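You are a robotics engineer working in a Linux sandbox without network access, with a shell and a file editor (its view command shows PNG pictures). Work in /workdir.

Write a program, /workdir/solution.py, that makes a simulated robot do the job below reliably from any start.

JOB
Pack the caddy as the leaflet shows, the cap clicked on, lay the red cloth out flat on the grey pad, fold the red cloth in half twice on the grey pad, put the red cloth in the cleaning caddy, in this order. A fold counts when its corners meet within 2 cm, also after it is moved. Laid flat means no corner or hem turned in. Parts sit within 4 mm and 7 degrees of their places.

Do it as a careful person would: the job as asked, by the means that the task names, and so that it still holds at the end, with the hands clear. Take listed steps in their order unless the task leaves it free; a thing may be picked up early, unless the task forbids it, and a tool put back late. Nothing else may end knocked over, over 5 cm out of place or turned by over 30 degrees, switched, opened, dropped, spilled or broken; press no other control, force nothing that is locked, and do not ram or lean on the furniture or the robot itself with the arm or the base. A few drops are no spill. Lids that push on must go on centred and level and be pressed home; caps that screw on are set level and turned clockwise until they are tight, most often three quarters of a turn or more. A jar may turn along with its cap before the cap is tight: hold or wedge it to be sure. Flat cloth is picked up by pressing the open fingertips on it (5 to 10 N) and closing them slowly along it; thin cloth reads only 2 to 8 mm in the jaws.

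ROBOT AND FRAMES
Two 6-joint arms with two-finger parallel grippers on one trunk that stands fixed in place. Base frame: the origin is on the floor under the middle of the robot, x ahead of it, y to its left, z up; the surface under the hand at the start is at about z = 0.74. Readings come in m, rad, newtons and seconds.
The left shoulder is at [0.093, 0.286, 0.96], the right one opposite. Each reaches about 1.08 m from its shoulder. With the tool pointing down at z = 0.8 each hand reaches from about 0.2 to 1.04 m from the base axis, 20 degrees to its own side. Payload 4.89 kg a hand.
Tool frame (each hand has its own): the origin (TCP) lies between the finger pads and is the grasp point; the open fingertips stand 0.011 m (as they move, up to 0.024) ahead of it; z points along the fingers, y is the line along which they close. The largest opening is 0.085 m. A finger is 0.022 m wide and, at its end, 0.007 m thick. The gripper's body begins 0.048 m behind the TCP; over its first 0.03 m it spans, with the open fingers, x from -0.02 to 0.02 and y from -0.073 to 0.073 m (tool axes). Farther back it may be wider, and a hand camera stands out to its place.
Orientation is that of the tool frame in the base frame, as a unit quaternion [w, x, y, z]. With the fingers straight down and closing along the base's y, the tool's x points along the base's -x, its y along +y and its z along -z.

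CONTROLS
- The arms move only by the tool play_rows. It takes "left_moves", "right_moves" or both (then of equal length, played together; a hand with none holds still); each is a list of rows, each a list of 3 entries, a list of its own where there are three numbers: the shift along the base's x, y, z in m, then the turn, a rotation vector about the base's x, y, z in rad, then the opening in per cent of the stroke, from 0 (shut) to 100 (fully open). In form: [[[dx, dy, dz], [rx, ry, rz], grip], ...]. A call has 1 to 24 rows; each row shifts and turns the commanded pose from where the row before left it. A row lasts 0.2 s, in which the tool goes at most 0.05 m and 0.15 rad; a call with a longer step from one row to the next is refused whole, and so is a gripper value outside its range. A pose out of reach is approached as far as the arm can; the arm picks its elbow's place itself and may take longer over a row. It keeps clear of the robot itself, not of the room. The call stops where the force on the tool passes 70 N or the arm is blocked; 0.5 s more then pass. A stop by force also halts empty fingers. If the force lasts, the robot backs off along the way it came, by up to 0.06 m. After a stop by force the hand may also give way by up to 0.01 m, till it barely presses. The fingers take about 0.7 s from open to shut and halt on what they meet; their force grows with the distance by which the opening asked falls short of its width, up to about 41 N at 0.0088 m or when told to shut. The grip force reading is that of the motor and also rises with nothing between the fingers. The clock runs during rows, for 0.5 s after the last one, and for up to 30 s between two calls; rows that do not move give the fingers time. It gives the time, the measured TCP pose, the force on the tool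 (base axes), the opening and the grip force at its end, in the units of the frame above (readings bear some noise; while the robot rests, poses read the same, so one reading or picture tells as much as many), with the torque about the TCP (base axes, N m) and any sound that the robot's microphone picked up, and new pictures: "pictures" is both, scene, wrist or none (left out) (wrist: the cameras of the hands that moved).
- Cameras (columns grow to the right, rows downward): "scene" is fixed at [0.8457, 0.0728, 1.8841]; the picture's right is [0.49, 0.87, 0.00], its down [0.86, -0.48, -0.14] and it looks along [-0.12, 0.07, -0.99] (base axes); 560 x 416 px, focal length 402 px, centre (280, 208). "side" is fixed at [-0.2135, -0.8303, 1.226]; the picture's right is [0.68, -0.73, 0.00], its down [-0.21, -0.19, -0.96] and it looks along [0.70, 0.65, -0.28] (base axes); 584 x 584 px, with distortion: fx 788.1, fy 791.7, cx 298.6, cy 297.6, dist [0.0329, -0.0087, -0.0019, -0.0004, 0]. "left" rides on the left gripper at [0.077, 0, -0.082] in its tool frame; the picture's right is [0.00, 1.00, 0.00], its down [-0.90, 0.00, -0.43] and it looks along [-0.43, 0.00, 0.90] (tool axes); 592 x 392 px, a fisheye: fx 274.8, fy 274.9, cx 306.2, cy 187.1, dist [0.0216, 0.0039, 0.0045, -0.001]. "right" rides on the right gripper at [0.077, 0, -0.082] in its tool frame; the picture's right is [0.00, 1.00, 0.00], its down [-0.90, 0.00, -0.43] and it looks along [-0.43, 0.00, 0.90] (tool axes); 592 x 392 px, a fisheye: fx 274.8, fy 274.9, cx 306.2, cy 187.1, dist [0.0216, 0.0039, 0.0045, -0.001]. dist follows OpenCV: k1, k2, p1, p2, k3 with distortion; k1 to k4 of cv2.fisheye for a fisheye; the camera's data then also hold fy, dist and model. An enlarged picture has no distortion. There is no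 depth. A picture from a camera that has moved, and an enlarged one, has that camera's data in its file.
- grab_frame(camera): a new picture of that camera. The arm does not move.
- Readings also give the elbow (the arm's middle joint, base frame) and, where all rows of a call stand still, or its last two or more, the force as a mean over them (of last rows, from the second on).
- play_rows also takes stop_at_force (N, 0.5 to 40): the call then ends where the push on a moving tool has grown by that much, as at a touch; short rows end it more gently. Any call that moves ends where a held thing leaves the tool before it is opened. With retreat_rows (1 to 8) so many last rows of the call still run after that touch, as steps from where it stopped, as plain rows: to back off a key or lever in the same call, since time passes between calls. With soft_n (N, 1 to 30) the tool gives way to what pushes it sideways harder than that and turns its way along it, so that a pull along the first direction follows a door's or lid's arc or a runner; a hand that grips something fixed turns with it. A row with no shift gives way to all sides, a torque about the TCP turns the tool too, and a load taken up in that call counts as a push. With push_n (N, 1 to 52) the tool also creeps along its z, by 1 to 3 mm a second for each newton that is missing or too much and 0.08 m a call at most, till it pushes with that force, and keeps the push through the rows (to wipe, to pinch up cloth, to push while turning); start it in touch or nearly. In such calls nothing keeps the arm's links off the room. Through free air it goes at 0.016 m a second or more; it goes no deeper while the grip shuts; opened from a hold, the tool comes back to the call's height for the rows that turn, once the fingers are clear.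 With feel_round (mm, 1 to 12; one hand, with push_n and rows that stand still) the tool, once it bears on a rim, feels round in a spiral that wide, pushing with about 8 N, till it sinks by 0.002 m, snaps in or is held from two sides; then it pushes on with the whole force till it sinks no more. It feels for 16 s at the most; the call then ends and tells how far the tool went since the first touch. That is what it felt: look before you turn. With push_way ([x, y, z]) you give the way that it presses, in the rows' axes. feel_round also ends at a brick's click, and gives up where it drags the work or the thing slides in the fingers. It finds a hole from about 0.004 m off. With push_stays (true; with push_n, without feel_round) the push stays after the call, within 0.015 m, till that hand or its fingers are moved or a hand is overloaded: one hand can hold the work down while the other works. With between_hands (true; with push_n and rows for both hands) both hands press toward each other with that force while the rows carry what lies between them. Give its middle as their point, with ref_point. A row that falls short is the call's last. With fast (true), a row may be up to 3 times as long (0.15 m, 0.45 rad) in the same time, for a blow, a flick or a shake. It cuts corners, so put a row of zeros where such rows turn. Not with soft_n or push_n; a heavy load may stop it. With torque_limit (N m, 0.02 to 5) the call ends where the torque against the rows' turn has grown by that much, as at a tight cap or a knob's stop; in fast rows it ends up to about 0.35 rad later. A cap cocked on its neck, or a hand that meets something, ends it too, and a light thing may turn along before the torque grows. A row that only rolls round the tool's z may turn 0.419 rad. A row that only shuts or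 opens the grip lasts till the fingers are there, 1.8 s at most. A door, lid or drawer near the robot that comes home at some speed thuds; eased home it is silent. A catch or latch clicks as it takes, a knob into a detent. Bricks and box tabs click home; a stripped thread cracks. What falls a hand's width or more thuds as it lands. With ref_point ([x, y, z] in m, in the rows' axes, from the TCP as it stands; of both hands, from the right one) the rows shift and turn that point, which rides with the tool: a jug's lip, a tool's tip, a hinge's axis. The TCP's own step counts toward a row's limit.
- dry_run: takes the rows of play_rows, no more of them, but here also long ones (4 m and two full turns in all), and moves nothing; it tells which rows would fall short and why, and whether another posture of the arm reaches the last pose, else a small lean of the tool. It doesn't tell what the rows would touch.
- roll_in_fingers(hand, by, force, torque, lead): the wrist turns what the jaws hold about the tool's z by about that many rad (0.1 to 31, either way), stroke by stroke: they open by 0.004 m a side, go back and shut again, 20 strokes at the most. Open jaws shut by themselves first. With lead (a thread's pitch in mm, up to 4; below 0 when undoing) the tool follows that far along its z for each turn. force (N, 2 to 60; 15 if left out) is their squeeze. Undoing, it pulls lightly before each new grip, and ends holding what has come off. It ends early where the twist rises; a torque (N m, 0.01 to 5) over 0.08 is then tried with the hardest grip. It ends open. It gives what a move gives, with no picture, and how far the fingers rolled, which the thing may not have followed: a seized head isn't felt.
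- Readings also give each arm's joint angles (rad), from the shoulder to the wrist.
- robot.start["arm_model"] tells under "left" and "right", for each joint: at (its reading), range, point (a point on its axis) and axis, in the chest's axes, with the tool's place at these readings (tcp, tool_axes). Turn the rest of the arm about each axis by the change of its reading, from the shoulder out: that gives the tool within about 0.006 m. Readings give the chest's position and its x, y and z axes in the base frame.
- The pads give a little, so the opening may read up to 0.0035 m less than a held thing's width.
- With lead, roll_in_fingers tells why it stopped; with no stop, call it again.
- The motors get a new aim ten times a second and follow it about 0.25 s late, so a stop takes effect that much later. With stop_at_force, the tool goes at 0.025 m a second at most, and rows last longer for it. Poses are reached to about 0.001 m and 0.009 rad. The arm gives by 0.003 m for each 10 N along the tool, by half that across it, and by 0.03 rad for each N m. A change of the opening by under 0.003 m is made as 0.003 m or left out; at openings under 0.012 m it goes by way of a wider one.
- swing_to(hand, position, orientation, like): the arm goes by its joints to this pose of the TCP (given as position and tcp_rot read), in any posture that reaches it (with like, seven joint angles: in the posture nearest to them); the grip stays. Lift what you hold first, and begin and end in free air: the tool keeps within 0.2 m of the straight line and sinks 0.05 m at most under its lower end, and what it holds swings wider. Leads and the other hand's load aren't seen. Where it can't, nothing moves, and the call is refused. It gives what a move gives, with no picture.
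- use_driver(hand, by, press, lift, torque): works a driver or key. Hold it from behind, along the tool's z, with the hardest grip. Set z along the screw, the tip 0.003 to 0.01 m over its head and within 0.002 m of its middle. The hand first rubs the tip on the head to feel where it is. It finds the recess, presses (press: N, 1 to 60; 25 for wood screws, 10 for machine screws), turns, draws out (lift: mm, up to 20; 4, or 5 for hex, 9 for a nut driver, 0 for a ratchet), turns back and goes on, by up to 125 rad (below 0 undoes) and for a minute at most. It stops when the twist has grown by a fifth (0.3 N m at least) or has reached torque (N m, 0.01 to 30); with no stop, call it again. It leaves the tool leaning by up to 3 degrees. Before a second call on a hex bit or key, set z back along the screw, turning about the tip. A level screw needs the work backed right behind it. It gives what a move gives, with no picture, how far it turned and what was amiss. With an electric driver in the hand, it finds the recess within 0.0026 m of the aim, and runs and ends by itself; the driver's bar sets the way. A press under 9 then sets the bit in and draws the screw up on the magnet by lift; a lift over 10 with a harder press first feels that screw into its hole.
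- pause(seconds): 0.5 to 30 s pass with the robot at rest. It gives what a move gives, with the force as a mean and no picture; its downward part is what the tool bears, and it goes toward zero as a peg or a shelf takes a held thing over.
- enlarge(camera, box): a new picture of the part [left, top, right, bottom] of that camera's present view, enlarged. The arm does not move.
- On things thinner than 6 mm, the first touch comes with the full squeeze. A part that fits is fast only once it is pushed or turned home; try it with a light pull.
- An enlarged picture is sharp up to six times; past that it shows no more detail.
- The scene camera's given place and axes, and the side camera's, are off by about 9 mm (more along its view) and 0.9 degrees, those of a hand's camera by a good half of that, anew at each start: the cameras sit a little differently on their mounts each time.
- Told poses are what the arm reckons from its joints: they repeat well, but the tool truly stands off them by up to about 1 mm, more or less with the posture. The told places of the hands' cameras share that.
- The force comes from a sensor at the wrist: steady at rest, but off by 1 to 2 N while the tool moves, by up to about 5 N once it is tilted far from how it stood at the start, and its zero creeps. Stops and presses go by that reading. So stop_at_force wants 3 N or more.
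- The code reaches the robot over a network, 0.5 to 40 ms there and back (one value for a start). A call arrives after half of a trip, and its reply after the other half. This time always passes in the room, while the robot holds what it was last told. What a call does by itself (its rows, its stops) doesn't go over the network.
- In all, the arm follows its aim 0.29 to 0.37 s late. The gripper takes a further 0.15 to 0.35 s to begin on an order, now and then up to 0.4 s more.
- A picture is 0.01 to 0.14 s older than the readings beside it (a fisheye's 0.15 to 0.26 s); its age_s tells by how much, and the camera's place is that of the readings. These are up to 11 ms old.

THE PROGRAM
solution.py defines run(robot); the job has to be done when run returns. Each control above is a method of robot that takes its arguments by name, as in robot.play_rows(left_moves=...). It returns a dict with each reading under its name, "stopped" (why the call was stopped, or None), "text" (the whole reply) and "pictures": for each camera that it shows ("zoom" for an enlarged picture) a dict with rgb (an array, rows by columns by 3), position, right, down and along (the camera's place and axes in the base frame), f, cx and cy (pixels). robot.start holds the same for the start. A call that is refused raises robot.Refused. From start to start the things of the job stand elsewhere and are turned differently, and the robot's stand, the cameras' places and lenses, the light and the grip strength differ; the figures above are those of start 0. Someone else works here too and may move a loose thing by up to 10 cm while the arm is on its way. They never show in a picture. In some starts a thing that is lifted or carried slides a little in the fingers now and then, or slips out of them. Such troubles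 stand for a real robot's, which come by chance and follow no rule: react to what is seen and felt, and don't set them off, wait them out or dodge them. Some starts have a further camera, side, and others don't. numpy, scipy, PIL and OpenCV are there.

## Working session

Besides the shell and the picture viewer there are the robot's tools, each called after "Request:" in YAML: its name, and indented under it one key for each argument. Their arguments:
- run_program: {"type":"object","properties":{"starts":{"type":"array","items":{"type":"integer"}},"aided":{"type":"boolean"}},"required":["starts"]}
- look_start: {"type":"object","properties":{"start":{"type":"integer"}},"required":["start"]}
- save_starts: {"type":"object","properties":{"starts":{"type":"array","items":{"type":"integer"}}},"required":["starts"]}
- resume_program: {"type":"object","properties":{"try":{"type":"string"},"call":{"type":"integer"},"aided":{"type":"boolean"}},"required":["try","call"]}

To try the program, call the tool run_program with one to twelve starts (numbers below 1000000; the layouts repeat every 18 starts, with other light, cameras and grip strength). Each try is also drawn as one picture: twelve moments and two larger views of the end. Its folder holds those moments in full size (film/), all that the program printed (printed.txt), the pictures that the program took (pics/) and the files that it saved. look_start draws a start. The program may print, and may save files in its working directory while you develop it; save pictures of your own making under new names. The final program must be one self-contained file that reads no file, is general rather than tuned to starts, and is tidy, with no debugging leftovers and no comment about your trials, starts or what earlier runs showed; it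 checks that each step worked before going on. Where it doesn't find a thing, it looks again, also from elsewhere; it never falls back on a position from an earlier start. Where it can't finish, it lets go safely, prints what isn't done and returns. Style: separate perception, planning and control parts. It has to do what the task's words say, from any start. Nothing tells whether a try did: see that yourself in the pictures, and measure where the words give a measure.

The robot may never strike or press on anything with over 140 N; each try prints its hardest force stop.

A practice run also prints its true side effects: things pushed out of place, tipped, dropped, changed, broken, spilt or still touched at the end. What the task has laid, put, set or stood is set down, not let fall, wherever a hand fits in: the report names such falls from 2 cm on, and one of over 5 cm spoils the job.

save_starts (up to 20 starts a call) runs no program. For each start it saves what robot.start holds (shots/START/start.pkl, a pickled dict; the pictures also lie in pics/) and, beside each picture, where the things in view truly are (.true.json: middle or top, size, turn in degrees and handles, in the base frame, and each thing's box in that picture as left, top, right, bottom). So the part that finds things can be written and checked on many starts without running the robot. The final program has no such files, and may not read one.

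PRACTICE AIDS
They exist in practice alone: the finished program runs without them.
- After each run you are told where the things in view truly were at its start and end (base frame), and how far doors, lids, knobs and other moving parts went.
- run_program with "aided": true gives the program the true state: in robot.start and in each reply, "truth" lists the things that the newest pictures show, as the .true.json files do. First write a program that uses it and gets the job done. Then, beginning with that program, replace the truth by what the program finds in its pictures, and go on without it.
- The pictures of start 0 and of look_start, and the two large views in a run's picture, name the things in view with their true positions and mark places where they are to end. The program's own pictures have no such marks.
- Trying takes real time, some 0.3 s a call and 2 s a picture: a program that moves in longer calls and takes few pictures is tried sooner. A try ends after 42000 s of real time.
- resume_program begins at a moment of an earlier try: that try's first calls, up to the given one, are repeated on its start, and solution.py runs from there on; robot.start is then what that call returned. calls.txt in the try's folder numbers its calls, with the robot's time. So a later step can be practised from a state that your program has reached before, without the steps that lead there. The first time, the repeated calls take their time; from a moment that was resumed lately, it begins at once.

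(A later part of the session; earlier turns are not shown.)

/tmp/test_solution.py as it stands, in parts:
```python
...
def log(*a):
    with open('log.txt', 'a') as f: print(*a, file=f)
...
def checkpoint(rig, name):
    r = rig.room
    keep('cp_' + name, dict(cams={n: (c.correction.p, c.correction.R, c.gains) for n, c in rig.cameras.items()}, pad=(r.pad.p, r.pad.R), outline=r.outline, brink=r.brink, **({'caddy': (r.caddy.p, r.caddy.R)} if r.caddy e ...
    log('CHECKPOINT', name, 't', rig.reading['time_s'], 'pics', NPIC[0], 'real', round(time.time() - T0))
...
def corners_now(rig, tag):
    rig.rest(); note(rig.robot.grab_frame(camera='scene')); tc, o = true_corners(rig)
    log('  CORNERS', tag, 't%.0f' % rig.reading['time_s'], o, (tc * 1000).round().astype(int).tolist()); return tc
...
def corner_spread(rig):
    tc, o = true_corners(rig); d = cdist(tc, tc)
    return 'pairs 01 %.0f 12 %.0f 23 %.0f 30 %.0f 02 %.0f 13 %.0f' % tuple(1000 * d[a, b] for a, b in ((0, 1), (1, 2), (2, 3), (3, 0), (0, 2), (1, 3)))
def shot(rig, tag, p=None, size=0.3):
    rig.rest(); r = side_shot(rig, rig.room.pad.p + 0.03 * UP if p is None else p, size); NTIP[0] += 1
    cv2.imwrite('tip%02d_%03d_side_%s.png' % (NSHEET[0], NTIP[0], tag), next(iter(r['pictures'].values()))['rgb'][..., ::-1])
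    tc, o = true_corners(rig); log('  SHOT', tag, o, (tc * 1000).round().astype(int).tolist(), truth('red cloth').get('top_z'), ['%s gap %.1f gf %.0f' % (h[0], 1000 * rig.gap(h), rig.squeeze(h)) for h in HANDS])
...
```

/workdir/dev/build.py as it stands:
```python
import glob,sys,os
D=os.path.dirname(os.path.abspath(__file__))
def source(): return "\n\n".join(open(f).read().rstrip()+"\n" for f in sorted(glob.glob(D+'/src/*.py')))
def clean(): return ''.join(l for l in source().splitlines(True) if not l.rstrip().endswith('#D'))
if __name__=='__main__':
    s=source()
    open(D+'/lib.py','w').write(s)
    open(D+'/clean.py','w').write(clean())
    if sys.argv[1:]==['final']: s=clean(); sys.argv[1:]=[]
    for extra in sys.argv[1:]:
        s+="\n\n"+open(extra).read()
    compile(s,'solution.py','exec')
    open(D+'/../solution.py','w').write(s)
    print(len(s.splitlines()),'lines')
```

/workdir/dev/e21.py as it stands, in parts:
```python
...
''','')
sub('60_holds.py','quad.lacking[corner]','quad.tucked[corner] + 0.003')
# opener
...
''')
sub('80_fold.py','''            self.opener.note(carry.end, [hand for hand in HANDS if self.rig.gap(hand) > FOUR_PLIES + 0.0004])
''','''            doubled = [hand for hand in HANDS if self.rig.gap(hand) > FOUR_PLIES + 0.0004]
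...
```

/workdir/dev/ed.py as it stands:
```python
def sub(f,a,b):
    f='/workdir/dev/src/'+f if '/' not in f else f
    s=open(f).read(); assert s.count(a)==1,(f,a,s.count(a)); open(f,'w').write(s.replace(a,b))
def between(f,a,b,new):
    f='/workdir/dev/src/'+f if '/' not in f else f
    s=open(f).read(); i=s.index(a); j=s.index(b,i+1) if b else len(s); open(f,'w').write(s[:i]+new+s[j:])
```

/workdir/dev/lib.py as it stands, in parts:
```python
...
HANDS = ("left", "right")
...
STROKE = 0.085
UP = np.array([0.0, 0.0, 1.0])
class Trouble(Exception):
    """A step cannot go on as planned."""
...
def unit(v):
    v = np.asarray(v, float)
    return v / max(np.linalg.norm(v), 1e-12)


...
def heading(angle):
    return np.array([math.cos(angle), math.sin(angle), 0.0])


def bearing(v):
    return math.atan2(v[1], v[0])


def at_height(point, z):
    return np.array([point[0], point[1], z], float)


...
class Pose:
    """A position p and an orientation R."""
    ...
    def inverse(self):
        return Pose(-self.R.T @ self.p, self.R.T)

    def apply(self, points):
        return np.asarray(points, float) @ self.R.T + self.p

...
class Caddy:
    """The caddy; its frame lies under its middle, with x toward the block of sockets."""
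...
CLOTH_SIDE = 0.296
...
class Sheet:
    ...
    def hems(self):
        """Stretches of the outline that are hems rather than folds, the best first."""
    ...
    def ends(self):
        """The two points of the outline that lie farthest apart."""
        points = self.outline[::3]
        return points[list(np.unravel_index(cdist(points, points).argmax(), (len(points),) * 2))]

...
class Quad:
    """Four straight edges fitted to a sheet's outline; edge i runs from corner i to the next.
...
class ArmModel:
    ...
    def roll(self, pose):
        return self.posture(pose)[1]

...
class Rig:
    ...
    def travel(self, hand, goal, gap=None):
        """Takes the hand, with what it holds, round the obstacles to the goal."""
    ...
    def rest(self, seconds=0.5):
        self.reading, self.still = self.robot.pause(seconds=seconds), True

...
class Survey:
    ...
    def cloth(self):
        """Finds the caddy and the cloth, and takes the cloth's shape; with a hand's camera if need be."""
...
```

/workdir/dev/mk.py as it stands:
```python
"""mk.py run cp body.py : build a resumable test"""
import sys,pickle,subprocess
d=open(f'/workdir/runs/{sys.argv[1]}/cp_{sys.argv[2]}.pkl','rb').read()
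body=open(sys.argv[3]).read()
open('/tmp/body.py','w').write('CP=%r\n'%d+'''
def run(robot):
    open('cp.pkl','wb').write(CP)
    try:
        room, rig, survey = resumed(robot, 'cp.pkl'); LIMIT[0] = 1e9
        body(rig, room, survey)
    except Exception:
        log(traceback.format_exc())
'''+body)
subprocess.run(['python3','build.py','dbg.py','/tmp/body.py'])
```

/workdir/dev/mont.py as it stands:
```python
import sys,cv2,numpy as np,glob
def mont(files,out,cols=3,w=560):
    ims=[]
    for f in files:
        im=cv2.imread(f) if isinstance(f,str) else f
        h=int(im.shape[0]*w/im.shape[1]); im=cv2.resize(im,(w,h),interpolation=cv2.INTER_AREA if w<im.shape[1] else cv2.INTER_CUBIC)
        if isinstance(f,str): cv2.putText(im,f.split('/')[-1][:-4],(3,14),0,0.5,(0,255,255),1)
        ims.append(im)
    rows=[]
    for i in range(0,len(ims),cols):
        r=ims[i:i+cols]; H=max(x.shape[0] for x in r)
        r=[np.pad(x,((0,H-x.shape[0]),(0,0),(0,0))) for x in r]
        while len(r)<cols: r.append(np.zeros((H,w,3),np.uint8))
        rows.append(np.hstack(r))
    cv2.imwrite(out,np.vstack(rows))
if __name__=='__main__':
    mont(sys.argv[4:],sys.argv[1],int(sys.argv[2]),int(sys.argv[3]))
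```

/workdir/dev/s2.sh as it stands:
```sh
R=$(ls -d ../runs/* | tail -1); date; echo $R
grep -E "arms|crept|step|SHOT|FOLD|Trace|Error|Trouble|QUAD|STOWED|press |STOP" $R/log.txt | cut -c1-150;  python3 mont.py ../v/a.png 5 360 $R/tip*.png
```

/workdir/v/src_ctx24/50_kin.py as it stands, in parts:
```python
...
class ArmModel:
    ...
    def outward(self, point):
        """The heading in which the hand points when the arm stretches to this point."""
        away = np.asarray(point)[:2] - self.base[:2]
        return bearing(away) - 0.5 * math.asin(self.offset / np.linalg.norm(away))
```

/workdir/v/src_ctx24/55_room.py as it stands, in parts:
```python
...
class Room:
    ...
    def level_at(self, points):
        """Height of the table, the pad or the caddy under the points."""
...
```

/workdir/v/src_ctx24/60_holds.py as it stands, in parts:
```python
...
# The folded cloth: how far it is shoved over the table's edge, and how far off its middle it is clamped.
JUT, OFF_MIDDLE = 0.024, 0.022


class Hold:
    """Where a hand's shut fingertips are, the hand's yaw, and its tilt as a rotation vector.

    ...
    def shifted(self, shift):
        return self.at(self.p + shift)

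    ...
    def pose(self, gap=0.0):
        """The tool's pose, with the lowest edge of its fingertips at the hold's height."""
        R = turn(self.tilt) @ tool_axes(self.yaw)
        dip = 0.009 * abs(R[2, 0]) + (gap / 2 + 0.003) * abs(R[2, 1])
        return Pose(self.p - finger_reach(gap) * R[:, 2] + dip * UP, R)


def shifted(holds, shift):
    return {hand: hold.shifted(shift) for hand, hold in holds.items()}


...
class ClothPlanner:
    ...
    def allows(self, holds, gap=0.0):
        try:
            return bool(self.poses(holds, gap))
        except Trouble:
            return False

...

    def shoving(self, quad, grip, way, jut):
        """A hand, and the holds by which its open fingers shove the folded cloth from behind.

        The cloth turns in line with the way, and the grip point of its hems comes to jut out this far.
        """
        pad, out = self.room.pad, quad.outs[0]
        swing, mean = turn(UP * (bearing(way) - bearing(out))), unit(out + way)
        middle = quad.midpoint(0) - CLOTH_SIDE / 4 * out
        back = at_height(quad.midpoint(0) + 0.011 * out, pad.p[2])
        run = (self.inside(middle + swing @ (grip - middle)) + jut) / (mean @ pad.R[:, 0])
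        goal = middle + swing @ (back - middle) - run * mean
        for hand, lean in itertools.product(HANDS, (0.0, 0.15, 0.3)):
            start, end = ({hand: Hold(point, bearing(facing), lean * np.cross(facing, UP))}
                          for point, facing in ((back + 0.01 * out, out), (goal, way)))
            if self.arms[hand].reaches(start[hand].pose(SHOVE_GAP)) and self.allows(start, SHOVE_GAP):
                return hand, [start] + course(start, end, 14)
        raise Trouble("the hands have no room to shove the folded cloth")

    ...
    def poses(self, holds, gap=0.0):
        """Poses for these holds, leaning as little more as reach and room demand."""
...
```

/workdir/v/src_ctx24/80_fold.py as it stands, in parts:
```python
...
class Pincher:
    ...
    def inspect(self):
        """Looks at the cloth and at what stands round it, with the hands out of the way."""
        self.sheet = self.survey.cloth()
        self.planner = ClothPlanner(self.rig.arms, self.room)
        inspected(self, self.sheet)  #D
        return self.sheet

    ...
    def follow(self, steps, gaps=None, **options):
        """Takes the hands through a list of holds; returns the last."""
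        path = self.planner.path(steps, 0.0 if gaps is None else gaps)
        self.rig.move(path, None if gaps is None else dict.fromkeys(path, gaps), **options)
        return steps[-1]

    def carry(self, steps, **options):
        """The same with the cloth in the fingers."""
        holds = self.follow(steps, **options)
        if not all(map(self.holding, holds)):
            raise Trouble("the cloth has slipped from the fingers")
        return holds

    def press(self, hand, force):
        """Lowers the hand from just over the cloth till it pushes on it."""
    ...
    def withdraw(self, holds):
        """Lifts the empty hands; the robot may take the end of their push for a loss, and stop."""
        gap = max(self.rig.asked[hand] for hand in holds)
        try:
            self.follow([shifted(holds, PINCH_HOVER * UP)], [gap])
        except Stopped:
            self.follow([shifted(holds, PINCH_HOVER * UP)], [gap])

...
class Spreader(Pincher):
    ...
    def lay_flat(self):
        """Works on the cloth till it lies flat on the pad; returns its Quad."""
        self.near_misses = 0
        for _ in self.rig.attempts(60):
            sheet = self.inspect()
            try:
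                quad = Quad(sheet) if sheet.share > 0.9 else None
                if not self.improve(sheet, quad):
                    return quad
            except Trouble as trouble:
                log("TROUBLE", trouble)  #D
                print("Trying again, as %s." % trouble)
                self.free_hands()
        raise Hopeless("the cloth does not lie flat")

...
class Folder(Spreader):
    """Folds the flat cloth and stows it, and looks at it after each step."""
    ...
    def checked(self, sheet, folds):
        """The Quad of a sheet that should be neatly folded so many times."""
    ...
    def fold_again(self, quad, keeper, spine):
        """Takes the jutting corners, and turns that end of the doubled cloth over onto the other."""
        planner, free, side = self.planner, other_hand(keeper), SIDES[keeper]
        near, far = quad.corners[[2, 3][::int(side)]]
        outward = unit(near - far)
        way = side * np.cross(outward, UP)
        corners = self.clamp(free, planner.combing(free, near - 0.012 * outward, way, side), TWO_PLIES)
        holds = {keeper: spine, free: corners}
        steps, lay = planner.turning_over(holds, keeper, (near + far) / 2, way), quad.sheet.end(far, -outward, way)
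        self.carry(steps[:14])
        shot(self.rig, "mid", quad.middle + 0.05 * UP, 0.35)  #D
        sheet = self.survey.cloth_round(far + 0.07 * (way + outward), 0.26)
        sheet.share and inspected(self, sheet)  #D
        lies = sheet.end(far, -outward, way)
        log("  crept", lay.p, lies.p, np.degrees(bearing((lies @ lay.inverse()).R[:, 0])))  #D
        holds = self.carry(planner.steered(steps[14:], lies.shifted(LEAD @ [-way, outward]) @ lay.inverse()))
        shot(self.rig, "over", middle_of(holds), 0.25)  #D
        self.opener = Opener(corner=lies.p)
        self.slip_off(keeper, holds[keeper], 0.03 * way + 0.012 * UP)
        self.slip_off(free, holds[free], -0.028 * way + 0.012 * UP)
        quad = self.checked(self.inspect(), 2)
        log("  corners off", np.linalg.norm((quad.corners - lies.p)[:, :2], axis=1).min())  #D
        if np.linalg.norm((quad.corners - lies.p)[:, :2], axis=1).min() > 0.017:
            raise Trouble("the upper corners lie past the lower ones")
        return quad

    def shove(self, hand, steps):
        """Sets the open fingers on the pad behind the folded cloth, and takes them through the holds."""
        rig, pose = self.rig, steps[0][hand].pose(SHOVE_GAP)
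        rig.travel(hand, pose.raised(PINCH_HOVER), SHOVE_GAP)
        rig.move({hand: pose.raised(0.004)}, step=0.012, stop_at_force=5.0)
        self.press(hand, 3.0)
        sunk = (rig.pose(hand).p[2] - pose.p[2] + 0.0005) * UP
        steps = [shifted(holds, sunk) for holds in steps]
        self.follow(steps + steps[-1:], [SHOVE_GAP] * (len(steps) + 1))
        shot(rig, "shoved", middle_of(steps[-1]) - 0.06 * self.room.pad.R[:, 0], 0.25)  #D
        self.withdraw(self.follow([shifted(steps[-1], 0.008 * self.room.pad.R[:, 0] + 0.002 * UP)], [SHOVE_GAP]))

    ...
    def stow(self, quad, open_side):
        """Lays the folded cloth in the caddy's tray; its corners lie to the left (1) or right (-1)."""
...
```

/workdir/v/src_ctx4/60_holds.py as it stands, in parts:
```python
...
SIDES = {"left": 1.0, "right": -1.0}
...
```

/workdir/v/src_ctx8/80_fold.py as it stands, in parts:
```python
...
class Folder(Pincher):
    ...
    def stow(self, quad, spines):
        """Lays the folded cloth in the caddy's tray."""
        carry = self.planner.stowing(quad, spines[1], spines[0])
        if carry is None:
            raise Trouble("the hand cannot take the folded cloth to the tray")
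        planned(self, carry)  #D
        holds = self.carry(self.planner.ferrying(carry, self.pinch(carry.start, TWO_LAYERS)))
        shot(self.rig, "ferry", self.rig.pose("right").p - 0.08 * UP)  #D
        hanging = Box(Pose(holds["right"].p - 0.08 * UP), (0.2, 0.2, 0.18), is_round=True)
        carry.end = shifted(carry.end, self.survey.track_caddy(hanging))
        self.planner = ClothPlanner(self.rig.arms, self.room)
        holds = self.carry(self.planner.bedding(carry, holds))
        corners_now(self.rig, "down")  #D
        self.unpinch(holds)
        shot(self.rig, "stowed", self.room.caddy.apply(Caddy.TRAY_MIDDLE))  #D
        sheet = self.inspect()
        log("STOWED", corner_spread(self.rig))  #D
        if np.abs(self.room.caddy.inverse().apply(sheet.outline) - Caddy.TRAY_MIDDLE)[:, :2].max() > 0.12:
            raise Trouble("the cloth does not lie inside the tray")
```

View /workdir/v/a.png

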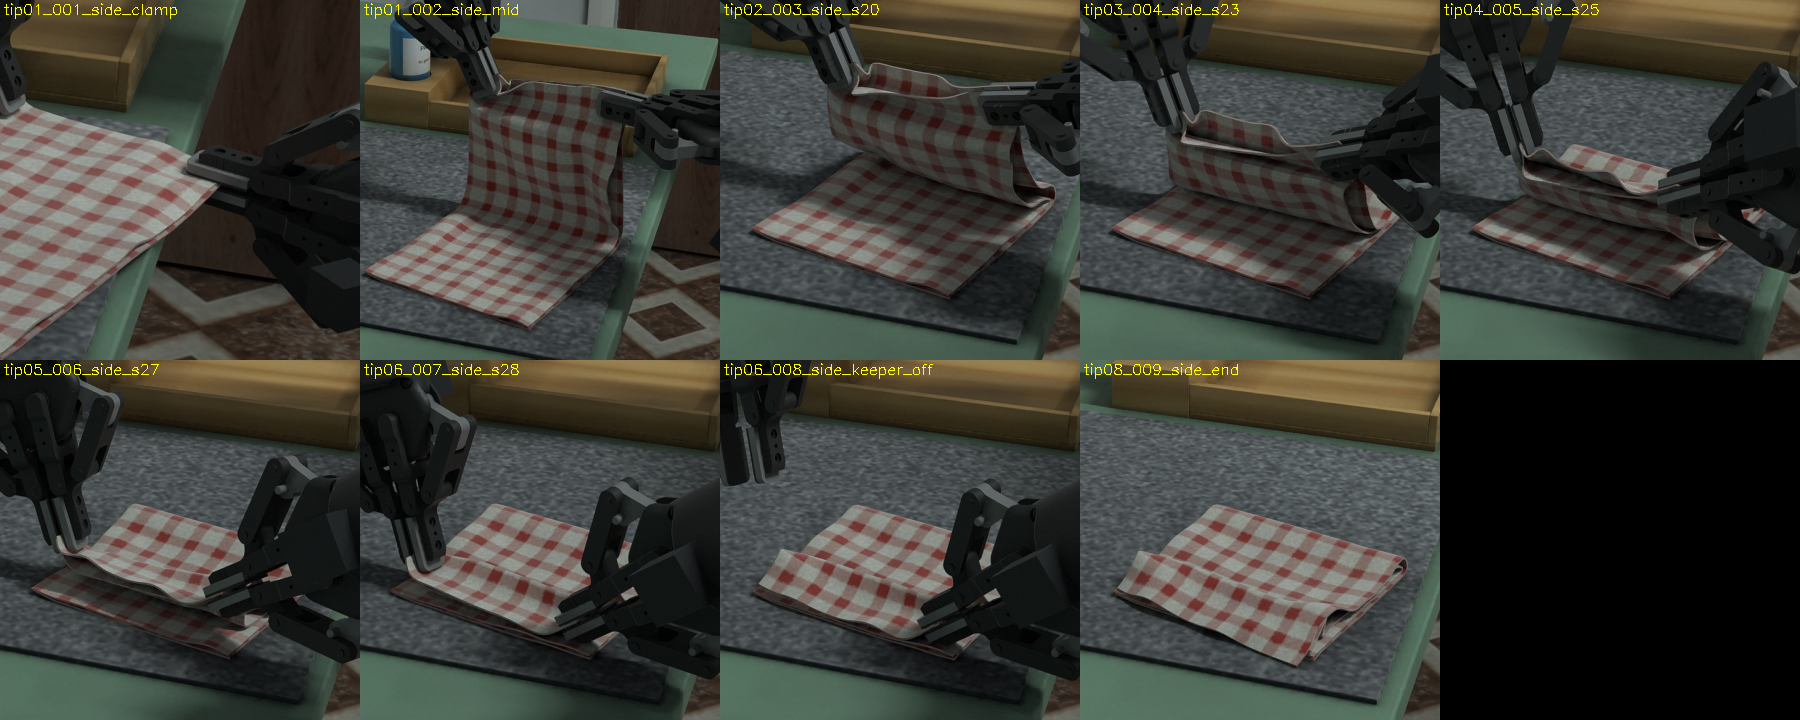

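```bash
cd /workdir/dev; cat > e22.py <<'EOF'
from ed import *
sub('60_holds.py', '''JUT, OFF_MIDDLE = 0.024, 0.022
''', '''JUT, OFF_MIDDLE = 0.024, 0.022
# Pats on the folded cloth: how far from its open edge each begins and ends. A slanting one lays a tall fold over.
CORNER_PATS = [(0.04, 0.04), (0.014, 0.014)]
RUCK_PATS = [(0.118, 0.136), (0.1, 0.1), (0.07, 0.07)]
''')
sub('60_holds.py', '''    def shoving(self, quad, grip, way, jut):''', '''    def patting(self, hand, quad, hems, open_side, pats):
        """For each pat, the poses from which and to which the wide open fingers come down on the folded cloth.

        Its hems face about this way, and its corners lie to their right (1) or left (-1); a finger lands on those.
        """
        edge = int(np.argmax(quad.outs @ np.cross(hems, open_side * UP)))
        out, corners = quad.outs[edge], quad.corners[[edge, (edge + 1) % 4]]
        near, far = corners[np.argsort(-corners @ hems)]
        point = at_height(near + 0.062 * unit(far - near), self.room.level_at(quad.middle))
        yaw = bearing(out * math.copysign(1.0, out @ heading(self.arms[hand].outward(point) + SIDES[hand] * -0.8)))
        return [[self.poses({hand: Hold(point - run * out + height * UP, yaw)}, STROKE)[hand]
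                 for run, height in zip(pat, (0.026, 0.008))] for pat in pats]

    def shoving(self, quad, grip, way, jut):''')
EOF
cat ed.py; grep -n "def level_at" -A8 src/55_room.py; grep -n "def outward" -A6 src/50_kin.py; grep -n "def roll" -A10 src/50_kin.py; grep -n "def boxes" -A14 src/55_room.py src/30_fixtures.py; sed -n 80,125p src/30_fixtures.py
```

```text
def sub(f,a,b):
    f='/workdir/dev/src/'+f if '/' not in f else f
    s=open(f).read(); assert s.count(a)==1,(f,a,s.count(a)); open(f,'w').write(s.replace(a,b))
def between(f,a,b,new):
    f='/workdir/dev/src/'+f if '/' not in f else f
    s=open(f).read(); i=s.index(a); j=s.index(b,i+1) if b else len(s); open(f,'w').write(s[:i]+new+s[j:])
30:    def level_at(self, points):
31-        """Height of the table, the pad or the caddy under the points."""
32-        level = np.where((np.abs(self.pad.inverse().apply(points)[..., :2]) < Pad.SIDE / 2).all(-1),
33-                         self.pad.p[2], self.table)
34-        if self.caddy is None:
35-            return level
36-        on_block = self.caddy.inverse().apply(points)[..., 0] > Caddy.SIZE[0] / 2 - Caddy.BLOCK
37-        return np.where(self.in_caddy(points), self.table + np.where(on_block, Caddy.HEIGHT, Caddy.FLOOR), level)
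38-
121:    def outward(self, point):
122-        """The heading in which the hand points when the arm stretches to this point."""
123-        away = np.asarray(point)[:2] - self.base[:2]
124-        return bearing(away) - 0.5 * math.asin(self.offset / np.linalg.norm(away))
71:    def roll(self, pose):
72-        return self.posture(pose)[1]
73-
74-    def pitch(self, pose):
75-        """The reading of the joint at the forearm's end."""
76-        _, link, across, joint = self.wrist(pose)
77-        out, span = np.cross(across, UP), np.linalg.norm(joint)
78-        droop = math.acos(min((span ** 2 + self.fore ** 2 - self.upper ** 2) / (2 * span * self.fore), 1.0))
79-        return math.pi / 2 + math.atan2(link[2], link @ out) - math.atan2(joint[2], joint @ out) + droop
80-
81-    def reaches(self, pose, spare=0.012):
--
103:    def rolled(self, point, along, roll):
104-        """The pose at this point, with the fingers along this direction and the wrist at this roll."""
105-        link = unit(self.wrist(Pose(point, np.column_stack([along] * 3)))[1])
106-        x = -math.cos(roll) * link - math.sin(roll) * np.cross(along, link)
107-        return Pose(point, np.column_stack([x, np.cross(along, x), along]))
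108-
109-    def drawn_in(self, pose, least=0.0):
110-        """The pose, shifted toward the arm's base by that much or as far as it takes to reach it."""
111-        spare, roll, _ = self.posture(pose)
112-        if spare > 0.006 and not least:
113-            return pose
src/55_room.py:47:    def boxes(self, without=None, cloth=True):
src/55_room.py-48-        """All that stands up from the table."""
src/55_room.py-49-        return (self.part_boxes(without) + ([] if self.caddy is None else Caddy.boxes(self.caddy))
src/55_room.py-50-                + [box for box in (self.leaflet, self.heap if cloth else None) if box is not None])
src/55_room.py-51-
src/55_room.py-52-
src/55_room.py-53-def glide(arm, a, b):
src/55_room.py-54-    """Close poses from a to b, along which the wrist stays inside its range."""
src/55_room.py-55-    tilt = np.cross(a.R[:, 2], b.R[:, 2])
src/55_room.py-56-    tilt = unit(tilt) * math.atan2(np.linalg.norm(tilt), a.R[:, 2] @ b.R[:, 2])
src/55_room.py-57-    first, last = arm.roll(a), arm.roll(b)
src/55_room.py-58-
src/55_room.py-59-    def between(count):
src/55_room.py-60-        return [arm.rolled(a.p + t * (b.p - a.p), turn(t * tilt) @ a.R[:, 2], first + t * (last - first))
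src/55_room.py-61-                for t in np.arange(count + 1) / count]
--
src/30_fixtures.py:120:    def boxes(cls, pose):
src/30_fixtures.py-121-        (length, width), wall, high = cls.SIZE, cls.WALL, cls.WALL_HEIGHT
src/30_fixtures.py-122-        shapes = [((0.105, 0, cls.HEIGHT / 2), (cls.BLOCK, width, cls.HEIGHT)),
src/30_fixtures.py-123-                  (((wall - length) / 2, 0, high / 2), (wall, width, high)),
src/30_fixtures.py-124-                  ((0, (width - wall) / 2, high / 2), (length, wall, high)),
src/30_fixtures.py-125-                  ((0, (wall - width) / 2, high / 2), (length, wall, high))]
src/30_fixtures.py-126-        return [Box(pose @ Pose(middle), size) for middle, size in shapes]
src/30_fixtures.py-127-
src/30_fixtures.py-128-
src/30_fixtures.py-129-def spot_leaflet(view, pad):
src/30_fixtures.py-130-    """A box round the leaflet, which leans back from its lower edge behind the pad."""
src/30_fixtures.py-131-    plan = Plan(pad.apply([0.3, 0.0, -Pad.THICKNESS]), (0.4, 1.1), 0.004)
src/30_fixtures.py-132-    colours = Colours(plan.picture(view))
src/30_fixtures.py-133-    white = colours.grey & (colours.level > 1.45 * np.median(colours.level[colours.green]))
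src/30_fixtures.py-134-    white = cv2.morphologyEx(white.astype(np.uint8), cv2.MORPH_CLOSE, np.ones((3, 3)))
    view.camera.correction = view.camera.correction @ Pose(np.zeros(3), turn(np.cross(a, b)))


class Caddy:
    """The caddy; its frame lies under its middle, with x toward the block of sockets."""

    SIZE, BLOCK, HEIGHT = (0.28, 0.224), 0.07, 0.042
    WALL, WALL_HEIGHT, FLOOR, SOCKET_DEPTH = 0.007, 0.028, 0.006, 0.034
    TRAY_MIDDLE = np.array([-0.031, 0.0, FLOOR])
    ROUND_SOCKET = np.array([0.105, 0.068, HEIGHT])
    WIDE_SOCKET = np.array([0.105, -0.003, HEIGHT])
    SMALL_SOCKET = np.array([0.105, -0.072, HEIGHT])

    @classmethod
    def edges(cls, eye):
        edges = (Edges.ring(cls.ROUND_SOCKET, 0.022, BRIGHT, inward=True)
                 + Edges.frame(cls.WIDE_SOCKET, (0.047, 0.027), BRIGHT, 0.003, inward=True)
                 + Edges.frame(cls.SMALL_SOCKET, (0.018, 0.018), BRIGHT, 0.002, inward=True))
        top = Edges.frame(np.array([0.105, 0.0, cls.HEIGHT]), (cls.BLOCK, cls.SIZE[1]), WOODEN)
        top = top.only((top.outward[:, 0] > -0.5) & (((eye - top.points) * top.outward).sum(1) < 0))
        foot = Edges.frame(np.zeros(3), cls.SIZE, WOODEN, 0.008)
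        return edges + top + foot.only(((eye - foot.points) * foot.outward).sum(1) > 0.02)

    @classmethod
    def spot(cls, view, table):
        plan = Plan(at_height(WORK_AREA[0], table + 0.025), WORK_AREA[1], 0.005)
        colours = Colours(plan.picture(view))
        score, pose = best_rectangle(plan, colours.wood, ~colours.wood, cls.SIZE,
                                     np.radians(np.arange(-90, 90, 4)))
        if score < 0.65:
            return None
        guesses = [Pose(at_height(pose.p, table), pose.R @ turn(UP * a)) for a in np.arange(4) * math.pi / 2]
        return max((cls.refine(g, [view], 0.02) for g in guesses), key=lambda fit: fit[1])[0]

    @classmethod
    def refine(cls, pose, views, reach=0.005):
        return fit_pose(cls, pose, views, [reach, reach, 0.0007, 0, 0, 4 * reach],
                        [r for r in (0.02, 0.01, 0.005, 0.0025, 0.0015) if r <= reach])

    @classmethod
    def boxes(cls, pose):
        (length, width), wall, high = cls.SIZE, cls.WALL, cls.WALL_HEIGHT
        shapes = [((0.105, 0, cls.HEIGHT / 2), (cls.BLOCK, width, cls.HEIGHT)),
                  (((wall - length) / 2, 0, high / 2), (wall, width, high)),
                  ((0, (width - wall) / 2, high / 2), (length, wall, high)),
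                  ((0, (wall - width) / 2, high / 2), (length, wall, high))]
```

```bash
cd /workdir/dev; cat > e22.py <<'EOF'
from ed import *
sub('60_holds.py', '''JUT, OFF_MIDDLE = 0.024, 0.022
''', '''JUT, OFF_MIDDLE = 0.024, 0.022
# Pats on the folded cloth: how far from its open edge each begins and ends. A slanting one lays a tall fold over.
CORNER_PATS = [(0.04, 0.04), (0.014, 0.014)]
RUCK_PATS = [(0.118, 0.136), (0.1, 0.1), (0.07, 0.07)]
''')
sub('60_holds.py', '''    def shoving(self, quad, grip, way, jut):''', '''    def patting(self, hand, quad, hems, open_side, pats):
        """For each pat that there is room for, the holds by which the wide open fingers come down on the folded cloth.

        Its hems face about this way, with the corners at their right (1) or left (-1) end; one finger follows the hems.
        """
        edge = int(np.argmax(quad.outs @ np.cross(hems, open_side * UP)))
        out, corners = quad.outs[edge], quad.corners[[edge, (edge + 1) % 4]]
        near, far = corners[np.argsort(-corners @ hems)]
        point = at_height(near + 0.062 * unit(far - near), self.room.level_at(quad.middle))
        hold = min((Hold(point, bearing(facing)) for facing in (out, -out)),
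                   key=lambda hold: abs(self.arms[hand].roll(hold.pose())))
        strokes = [[{hand: hold.shifted(height * UP - run * out)} for run, height in zip(pat, (0.026, 0.008))]
                   for pat in pats]
        return [steps for steps in strokes if all(self.allows(holds, STROKE) for holds in steps)]

    def shoving(self, quad, grip, way, jut):''')
sub('80_fold.py', '''        quad = self.checked(self.inspect(), 2)
        log("  corners off"''', '''        quad = self.checked(self.inspect(), 2)
        rucked = quad.lengths[[0, 2]].min() < CLOTH_SIDE / 2 - 0.006
        self.pat(keeper, quad, -way, -side, RUCK_PATS * int(rucked) + CORNER_PATS)
        quad = self.checked(self.inspect(), 2)
        log("  corners off"''')
sub('80_fold.py', '''    def shove(self, hand, steps):''', '''    def pat(self, hand, quad, hems, open_side, pats):
        """Presses the folded cloth flat here and there, as rucks and corners that curl up keep its corners apart."""
        for i, steps in enumerate(self.planner.patting(hand, quad, hems, open_side, pats)):
            if not i:
                self.rig.travel(hand, self.planner.poses(shifted(steps[0], 0.02 * UP), STROKE)[hand], STROKE)
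            holds = self.follow(steps, STROKE, step=0.008)
            self.press(hand, 5.0)
            shot(self.rig, "pat", quad.middle, 0.22)  #D
            self.withdraw(holds)

    def shove(self, hand, steps):''')
between('80_fold.py', '''        sheet = self.inspect()
        shot(self.rig, "stowed"''', None, '''        self.pat("right", self.in_tray(), carry.way, open_side, CORNER_PATS)
        self.in_tray()

    def in_tray(self):
        """The Quad of the cloth, which should lie folded in the tray."""
        sheet, caddy = self.inspect(), self.room.caddy
        shot(self.rig, "stowed", caddy.apply(Caddy.TRAY_MIDDLE))  #D
        log("STOWED", corner_spread(self.rig)); checkpoint(self.rig, "stowed")  #D
        if np.abs(self.room.caddy.inverse().apply(sheet.outline) - Caddy.TRAY_MIDDLE)[:, :2].max() > 0.118:
            raise Trouble("the cloth does not lie inside the tray")
        if not 0.2 < sheet.share < 0.3 or Quad(sheet).blunt.max() > 0.04:
            raise Trouble("the cloth has come out of its folds")
        return Quad(sheet)
'''.replace('''sheet, caddy = self.inspect(), self.room.caddy''','sheet = self.inspect()').replace('"stowed", caddy.apply','"stowed", self.room.caddy.apply'))
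EOF
python3 e22.py; grep -n "^STROKE\|STROKE =" src/*.py; cat > b_p3.py <<'EOF'
def body(rig, room, survey):
    room.caddy = room.pad @ Pose([-0.01, -0.31, -0.004]); TIPS[0] = False
    f = Folder(rig, room, survey)
    keeper = HANDS[int(room.pad.p[1] < -0.02)]; side = SIDES[keeper]
    quad = f.checked(f.inspect(), 2); shot(rig, 'over', quad.middle, 0.22)
    rucked = quad.lengths[[0, 2]].min() < CLOTH_SIDE / 2 - 0.006
    f.pat(keeper, quad, -quad.outs[0], -side, RUCK_PATS * int(rucked) + CORNER_PATS)
    quad = f.checked(f.inspect(), 2); shot(rig, 'smoothed', quad.middle, 0.22)
    f.stow(quad, -side)
EOF
python3 mk.py 056_start120 off b_p3.py
```

```text
src/00_head.py:18:STROKE = 0.085
3531 lines
```

Request:
resume_program:
  try: "056_start120"
  call: 412
  aided: true

```text
start 120: the program ran to its end; ended at 914 s after 84 calls; force stops 0; side effects: none; picture: runs/064_start120/film.png
truly, at the start (base frame, m): mister bottle middle [0.935, 0.408, 0.803], turned 85.0 degrees; felt eraser middle [0.944, 0.192, 0.782], turned -40.0 degrees; dusting brush middle [0.67, 0.219, 0.748], turned -2.0 degrees; mister cap middle [0.855, 0.239, 0.756], turned 142.0 degrees; red cloth middle [0.763, 0.275, 0.763], its own corners [[0.725, 0.362, 0.741], [0.812, 0.322, 0.746], [0.712, 0.166, 0.741], [0.714, 0.314, 0.741]], 21% lying open; grey pad top [0.78, -0.035, 0.744], turned -90.0 degrees; cleaning caddy top [0.739, -0.345, 0.746], turned -90.0 degrees
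truly, at the end (base frame, m): mister bottle middle [0.876, -0.276, 0.811], turned -9.0 degrees; felt eraser middle [0.875, -0.347, 0.79], turned -90.0 degrees; dusting brush middle [0.874, -0.417, 0.816], turned 90.0 degrees; mister cap middle [0.876, -0.276, 0.864], turned -172.0 degrees; red cloth middle [0.74, -0.346, 0.75], its own corners [[0.673, -0.418, 0.753], [0.679, -0.414, 0.763], [0.675, -0.419, 0.747], [0.674, -0.42, 0.748]], 26% lying open; grey pad top [0.78, -0.035, 0.744], turned -90.0 degrees; cleaning caddy top [0.738, -0.345, 0.746], turned -90.0 degrees
```

```bash
cd /workdir/dev; sh s2.sh
```

```text
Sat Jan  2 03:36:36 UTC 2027
../runs/064_start120
  QUAD [[753, -62], [788, 82], [647, 117], [607, -22]] len [148. 145. 145. 151.] blunt [3. 1. 1. 2.] ragged 2
  QUAD [[753, -62], [788, 82], [647, 117], [607, -22]] len [148. 145. 145. 151.] blunt [3. 1. 1. 2.] ragged 2
FOLD 2 pairs 01 13 12 23 23 5 30 8 02 11 13 20
  SHOT over 0.26 [[646, 111, 755], [650, 106, 766], [648, 116, 745], [647, 112, 747]] 0.766 ['l gap 21.5 gf 0', 'r gap 22.3 gf 0']
  press right F 4.3 off 21 z 0.7475
  SHOT pat 0.26 [[646, 112, 751], [649, 105, 764], [648, 116, 745], [647, 113, 746]] 0.764 ['l gap 21.5 gf 0', 'r gap 85.3 gf 1']
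  press right F 3.9 off 6 z 0.7480
  SHOT pat 0.26 [[646, 112, 748], [649, 111, 749], [648, 116, 745], [647, 114, 746]] 0.763 ['l gap 21.5 gf 0', 'r gap 85.3 gf 0']
  QUAD [[753, -62], [788, 81], [647, 117], [607, -22]] len [148. 145. 145. 151.] blunt [3. 1. 1. 2.] ragged 2
  QUAD [[753, -62], [788, 81], [647, 117], [607, -22]] len [148. 145. 145. 151.] blunt [3. 1. 1. 2.] ragged 2
FOLD 2 pairs 01 13 12 20 23 4 30 5 02 8 13 17
  SHOT smoothed 0.26 [[646, 112, 752], [650, 107, 763], [648, 116, 745], [647, 113, 747]] 0.763 ['l gap 21.5 gf 0', 'r gap 85.3 gf 0']
  press left F 3.9 off 2 z 0.7438
  SHOT shoved 0.26 [[568, 106, 733], [566, 101, 746], [574, 109, 726], [573, 106, 728]] 0.759 ['l gap 70.5 gf 1', 'r gap 85.3 gf 0']
  QUAD [[709, -39], [709, 109], [596, 110], [596, -36]] len [148. 113. 147. 112.] blunt [3. 1. 0. 0.] ragged 2
  SHOT clamp 0.26 [[568, 106, 743], [569, 99, 759], [572, 105, 730], [572, 102, 735]] 0.759 ['l gap 69.9 gf 0', 'r gap 5.2 gf 4']
  SHOT ferry 0.08 [[671, -195, 909], [684, -175, 908], [674, -209, 908], [675, -203, 907]] 0.914 ['l gap 69.9 gf 0', 'r gap 5.2 gf 4']
  SHOT down 0.25 [[673, -408, 767], [679, -392, 778], [675, -414, 760], [677, -413, 762]] 0.778 ['l gap 69.9 gf 0', 'r gap 4.3 gf 26']
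  QUAD [[815, -418], [810, -264], [662, -272], [673, -421]] len [154. 148. 150. 143.] blunt [3. 3. 2. 3.] ragged 4
  SHOT stowed 0.26 [[673, -418, 755], [680, -412, 767], [675, -419, 747], [676, -420, 748]] 0.767 ['l gap 69.9 gf 0', 'r gap 22.3 gf 0']
STOWED pairs 01 15 12 22 23 2 30 8 02 8 13 21
  press right F 5.0 off -22 z 0.7496
  SHOT pat 0.26 [[673, -418, 753], [683, -413, 765], [675, -419, 747], [674, -420, 748]] 0.765 ['l gap 69.9 gf 0', 'r gap 85.3 gf 1']
  press right F 5.2 off -0 z 0.7500
  SHOT pat 0.26 [[673, -418, 749], [677, -415, 750], [675, -419, 747], [674, -420, 748]] 0.764 ['l gap 69.9 gf 0', 'r gap 85.3 gf 1']
  QUAD [[816, -418], [810, -264], [663, -272], [672, -421]] len [154. 148. 149. 143.] blunt [3. 3. 2. 3.] ragged 4
  SHOT stowed 0.26 [[673, -418, 753], [679, -414, 763], [675, -419, 747], [674, -420, 748]] 0.764 ['l gap 69.9 gf 0', 'r gap 85.3 gf 0']
STOWED pairs 01 12 12 17 23 2 30 5 02 6 13 17
```

View /workdir/v/a.png

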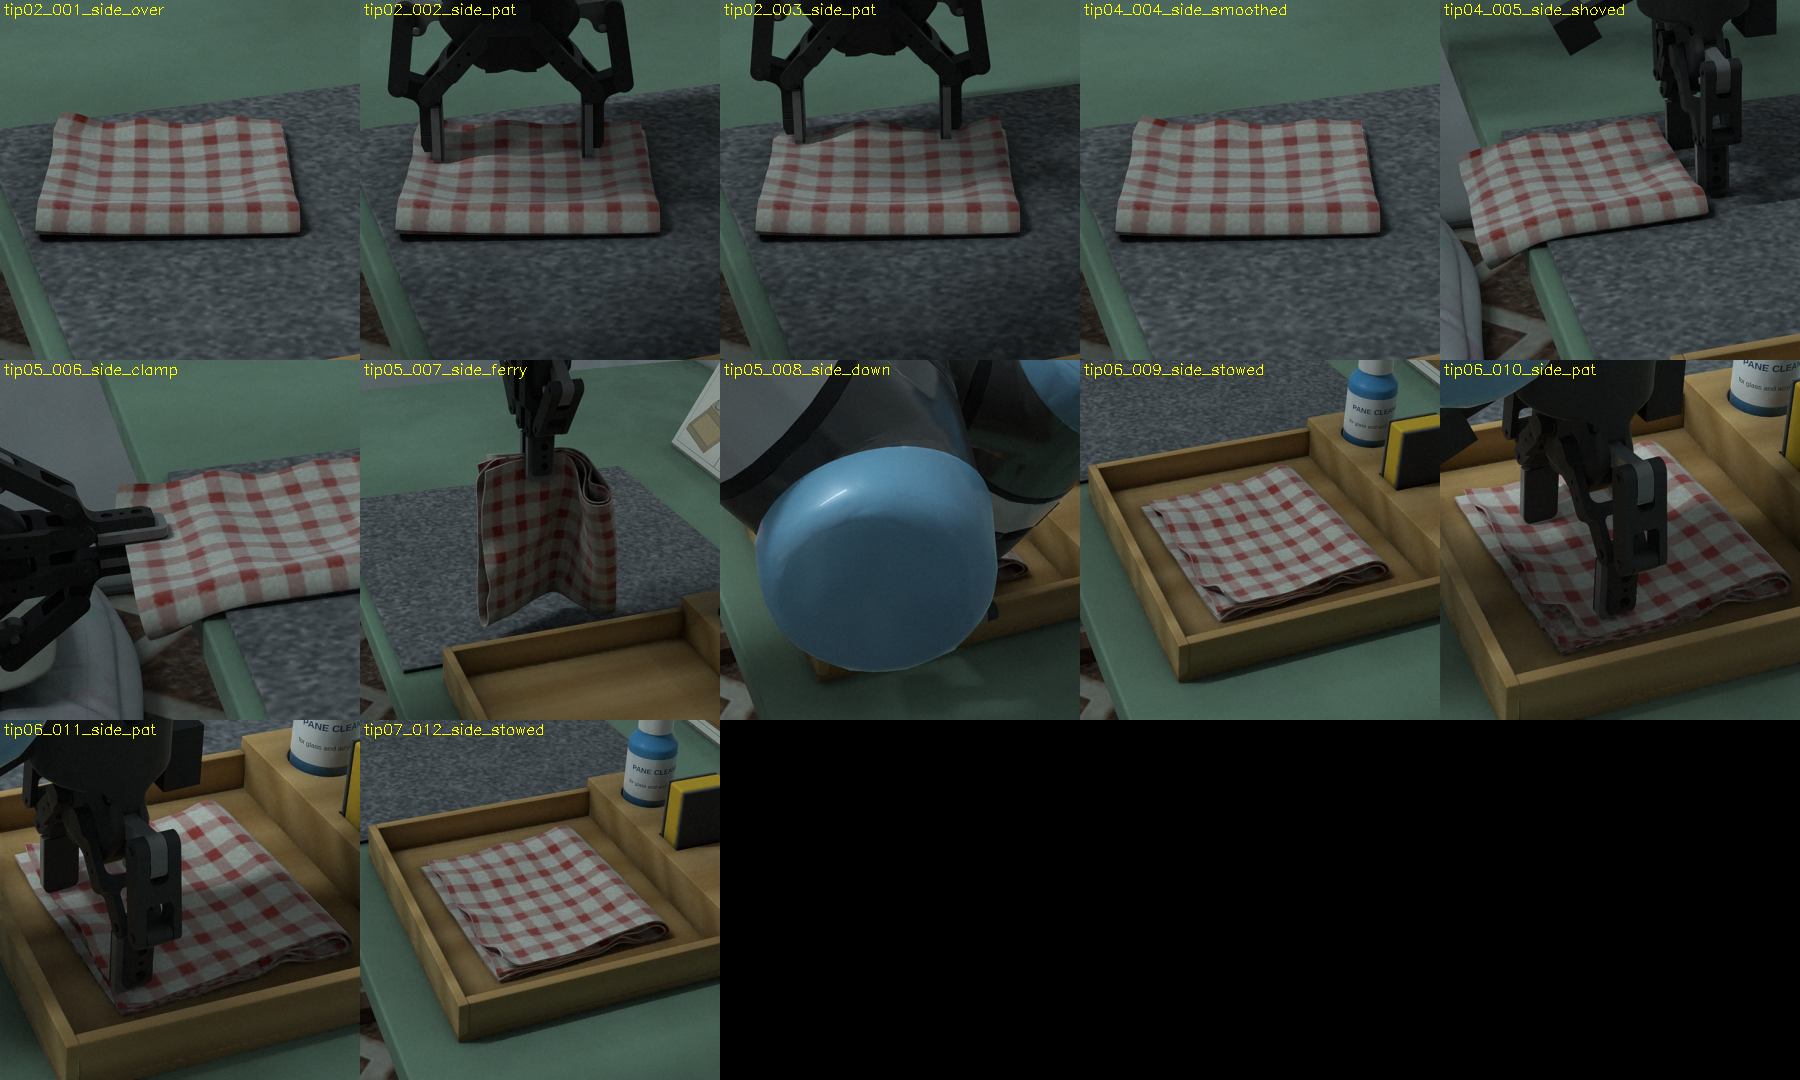

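```bash
cd /workdir/dev; cat > b_p4.py <<'EOF'
def body(rig, room, survey):
    room.caddy = room.pad @ Pose([-0.01, -0.31, -0.004]); TIPS[0] = False
    f = Folder(rig, room, survey)
    keeper = HANDS[int(room.pad.p[1] < -0.02)]; side = SIDES[keeper]
    quad = f.checked(f.inspect(), 2)
    steps = f.planner.patting(keeper, quad, -quad.outs[0], -side, [(0.014, 0.014)])[0]
    rig.travel(keeper, f.planner.poses(shifted(steps[0], 0.02 * UP), STROKE)[keeper], STROKE)
    for seconds, force, shift in ((0.5, 5, 0), (10, 5, 0), (20, 5, 0), (0.5, 15, 0), (0.5, 5, -0.008), (0.5, 5, 0.008)):
        holds = f.follow([shifted(h, shift * quad.outs[0]) for h in steps], STROKE, step=0.008)
        f.press(keeper, force); rig.rest(seconds)
        f.withdraw(holds)
        shot(rig, 'held%d' % seconds, quad.corners[2 if side < 0 else 3], 0.1); log('FOLD', seconds, force, shift, corner_spread(rig))
    rig.rest(10); corners_now(rig, 'later'); log('FOLD', corner_spread(rig))
EOF
python3 mk.py 056_start120 off b_p4.py
```

```text
3535 lines
```

Request:
resume_program:
  try: "056_start120"
  call: 412
  aided: true

```text
start 120: the program ran to its end; ended at 892 s after 47 calls; force stops 0; side effects: none; picture: runs/065_start120/film.png
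truly, at the start (base frame, m): mister bottle middle [0.935, 0.408, 0.803], turned 85.0 degrees; felt eraser middle [0.944, 0.192, 0.782], turned -40.0 degrees; dusting brush middle [0.67, 0.219, 0.748], turned -2.0 degrees; mister cap middle [0.855, 0.239, 0.756], turned 142.0 degrees; red cloth middle [0.763, 0.275, 0.763], its own corners [[0.725, 0.362, 0.741], [0.812, 0.322, 0.746], [0.712, 0.166, 0.741], [0.714, 0.314, 0.741]], 21% lying open; grey pad top [0.78, -0.035, 0.744], turned -90.0 degrees; cleaning caddy top [0.739, -0.345, 0.746], turned -90.0 degrees
truly, at the end (base frame, m): mister bottle middle [0.876, -0.276, 0.811], turned -9.0 degrees; felt eraser middle [0.875, -0.347, 0.79], turned -90.0 degrees; dusting brush middle [0.874, -0.417, 0.816], turned 90.0 degrees; mister cap middle [0.876, -0.276, 0.864], turned -172.0 degrees; red cloth middle [0.696, 0.029, 0.748], its own corners [[0.646, 0.112, 0.752], [0.65, 0.109, 0.762], [0.648, 0.116, 0.745], [0.648, 0.114, 0.747]], 27% lying open; grey pad top [0.78, -0.035, 0.744], turned -90.0 degrees; cleaning caddy top [0.738, -0.345, 0.746], turned -90.0 degrees; caddy leaflet middle [1.145, -0.018, 0.873], turned -92.0 degrees; cleaning caddy middle [0.77, -0.345, 0.761], turned -90.0 degrees
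```

```bash
cd /workdir/dev; sh s2.sh
```

```text
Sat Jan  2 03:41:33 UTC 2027
../runs/065_start120
  QUAD [[753, -62], [788, 82], [647, 117], [607, -22]] len [148. 145. 145. 151.] blunt [3. 1. 1. 2.] ragged 2
  QUAD [[753, -62], [788, 82], [647, 117], [607, -22]] len [148. 145. 145. 151.] blunt [3. 1. 1. 2.] ragged 2
FOLD 2 pairs 01 13 12 23 23 5 30 8 02 11 13 20
  press right F 5.2 off 3 z 0.7477
  SHOT held0 0.26 [[646, 112, 752], [650, 107, 763], [648, 116, 745], [647, 113, 747]] 0.763 ['l gap 21.5 gf 0', 'r gap 85.3 gf 0']
FOLD 0.5 5 0 pairs 01 13 12 20 23 4 30 5 02 8 13 17
  press right F 5.0 off -13 z 0.7478
  SHOT held10 0.27 [[646, 112, 752], [650, 107, 762], [648, 116, 745], [647, 113, 747]] 0.763 ['l gap 21.5 gf 0', 'r gap 85.3 gf 0']
FOLD 10 5 0 pairs 01 12 12 19 23 4 30 5 02 8 13 16
  press right F 5.1 off -11 z 0.7476
  SHOT held20 0.27 [[646, 112, 752], [650, 107, 762], [648, 116, 745], [647, 113, 747]] 0.763 ['l gap 21.5 gf 0', 'r gap 85.3 gf 0']
FOLD 20 5 0 pairs 01 12 12 19 23 4 30 5 02 8 13 16
  press right F 15.7 off 8 z 0.7470
  SHOT held0 0.27 [[647, 112, 752], [650, 108, 762], [648, 116, 745], [648, 113, 747]] 0.763 ['l gap 21.5 gf 0', 'r gap 85.3 gf 0']
FOLD 0.5 15 0 pairs 01 11 12 19 23 4 30 5 02 8 13 16
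  press right F 4.3 off -14 z 0.7479
  SHOT held0 0.27 [[646, 112, 752], [650, 108, 762], [648, 116, 745], [648, 114, 747]] 0.763 ['l gap 21.5 gf 0', 'r gap 85.3 gf 0']
FOLD 0.5 5 -0.008 pairs 01 11 12 19 23 3 30 6 02 8 13 16
  press right F 4.5 off -14 z 0.7480
  SHOT held0 0.27 [[646, 112, 752], [650, 109, 762], [648, 116, 745], [648, 114, 747]] 0.763 ['l gap 21.5 gf 0', 'r gap 85.3 gf 0']
FOLD 0.5 5 0.008 pairs 01 11 12 18 23 3 30 6 02 8 13 16
FOLD pairs 01 11 12 18 23 3 30 6 02 8 13 16
```

```bash
cd /workdir/dev; cat > e23.py <<'EOF'
from ed import *
sub('60_holds.py', '''CORNER_PATS = [(0.04, 0.04), (0.014, 0.014)]
RUCK_PATS = [(0.118, 0.136), (0.1, 0.1), (0.07, 0.07)]
''', '''CORNER_PAT = [(0.014, 0.014)]
RUCK_PATS = [(0.118, 0.136), (0.1, 0.1), (0.07, 0.07), (0.04, 0.04)] + CORNER_PAT
''')
sub('80_fold.py', 'RUCK_PATS * int(rucked) + CORNER_PATS', 'RUCK_PATS if rucked else CORNER_PAT')
sub('80_fold.py', 'open_side, CORNER_PATS)', 'open_side, CORNER_PAT)')
EOF
python3 e23.py; echo 'KEYS, VARIANTS, TIME_LIMIT = {}, {}, 4200' > v_.py; python3 build.py dbg.py v_.py; python3 undef.py clean.py
```

```text
3514 lines
unused local model in fit_pose
unused local c in lambda
unused local pose in misses
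unused local corrections in misses
unused local pose in spot
unused local pose in boxes
unused local angles in lathe
unused local pose in boxes
unused local eye in first_hits
unused local rays in first_hits
unused local count in colour_blobs
unused local view in reconsider
unused local doubt in reconsider
unused local count in segment
unused local run in evenly
unused local x in hand_balls
unused local without in part_boxes
unused local margin in route
unused local point in first_transfer
unused local shift in shifted
unused local span in spanned
unused local t in course
unused local start in hem_grab
unused local end in hem_grab
unused local point in hem_grab
unused local out in hem_grab
unused local inside in tip_grab
unused local back in hanging
unused local height in hanging
unused local angle in leaning
unused local motion in sliding
unused local side in sliding
unused local yaw in sliding
unused local hold in scooping
unused local first in staged
unused local wide in staged
unused local last in staged
unused local narrow in staged
unused local motion in steered
unused local shifts in steered
unused local i in steered
unused local t in wringing
unused local hold in patting
unused local chest in __init__
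unused local rows in grip
unused local view in check_seat
unused local rise in gather
unused local hold in gather
unused local depth in drag
unused local sunk in shove
unused globals []
unused attrs ['blue', 'red']
unknown attrs ['Refused', 'enlarge', 'equations', 'grab_frame', 'neighbors', 'pause', 'play_rows', 'simplices']
long lines 0
```

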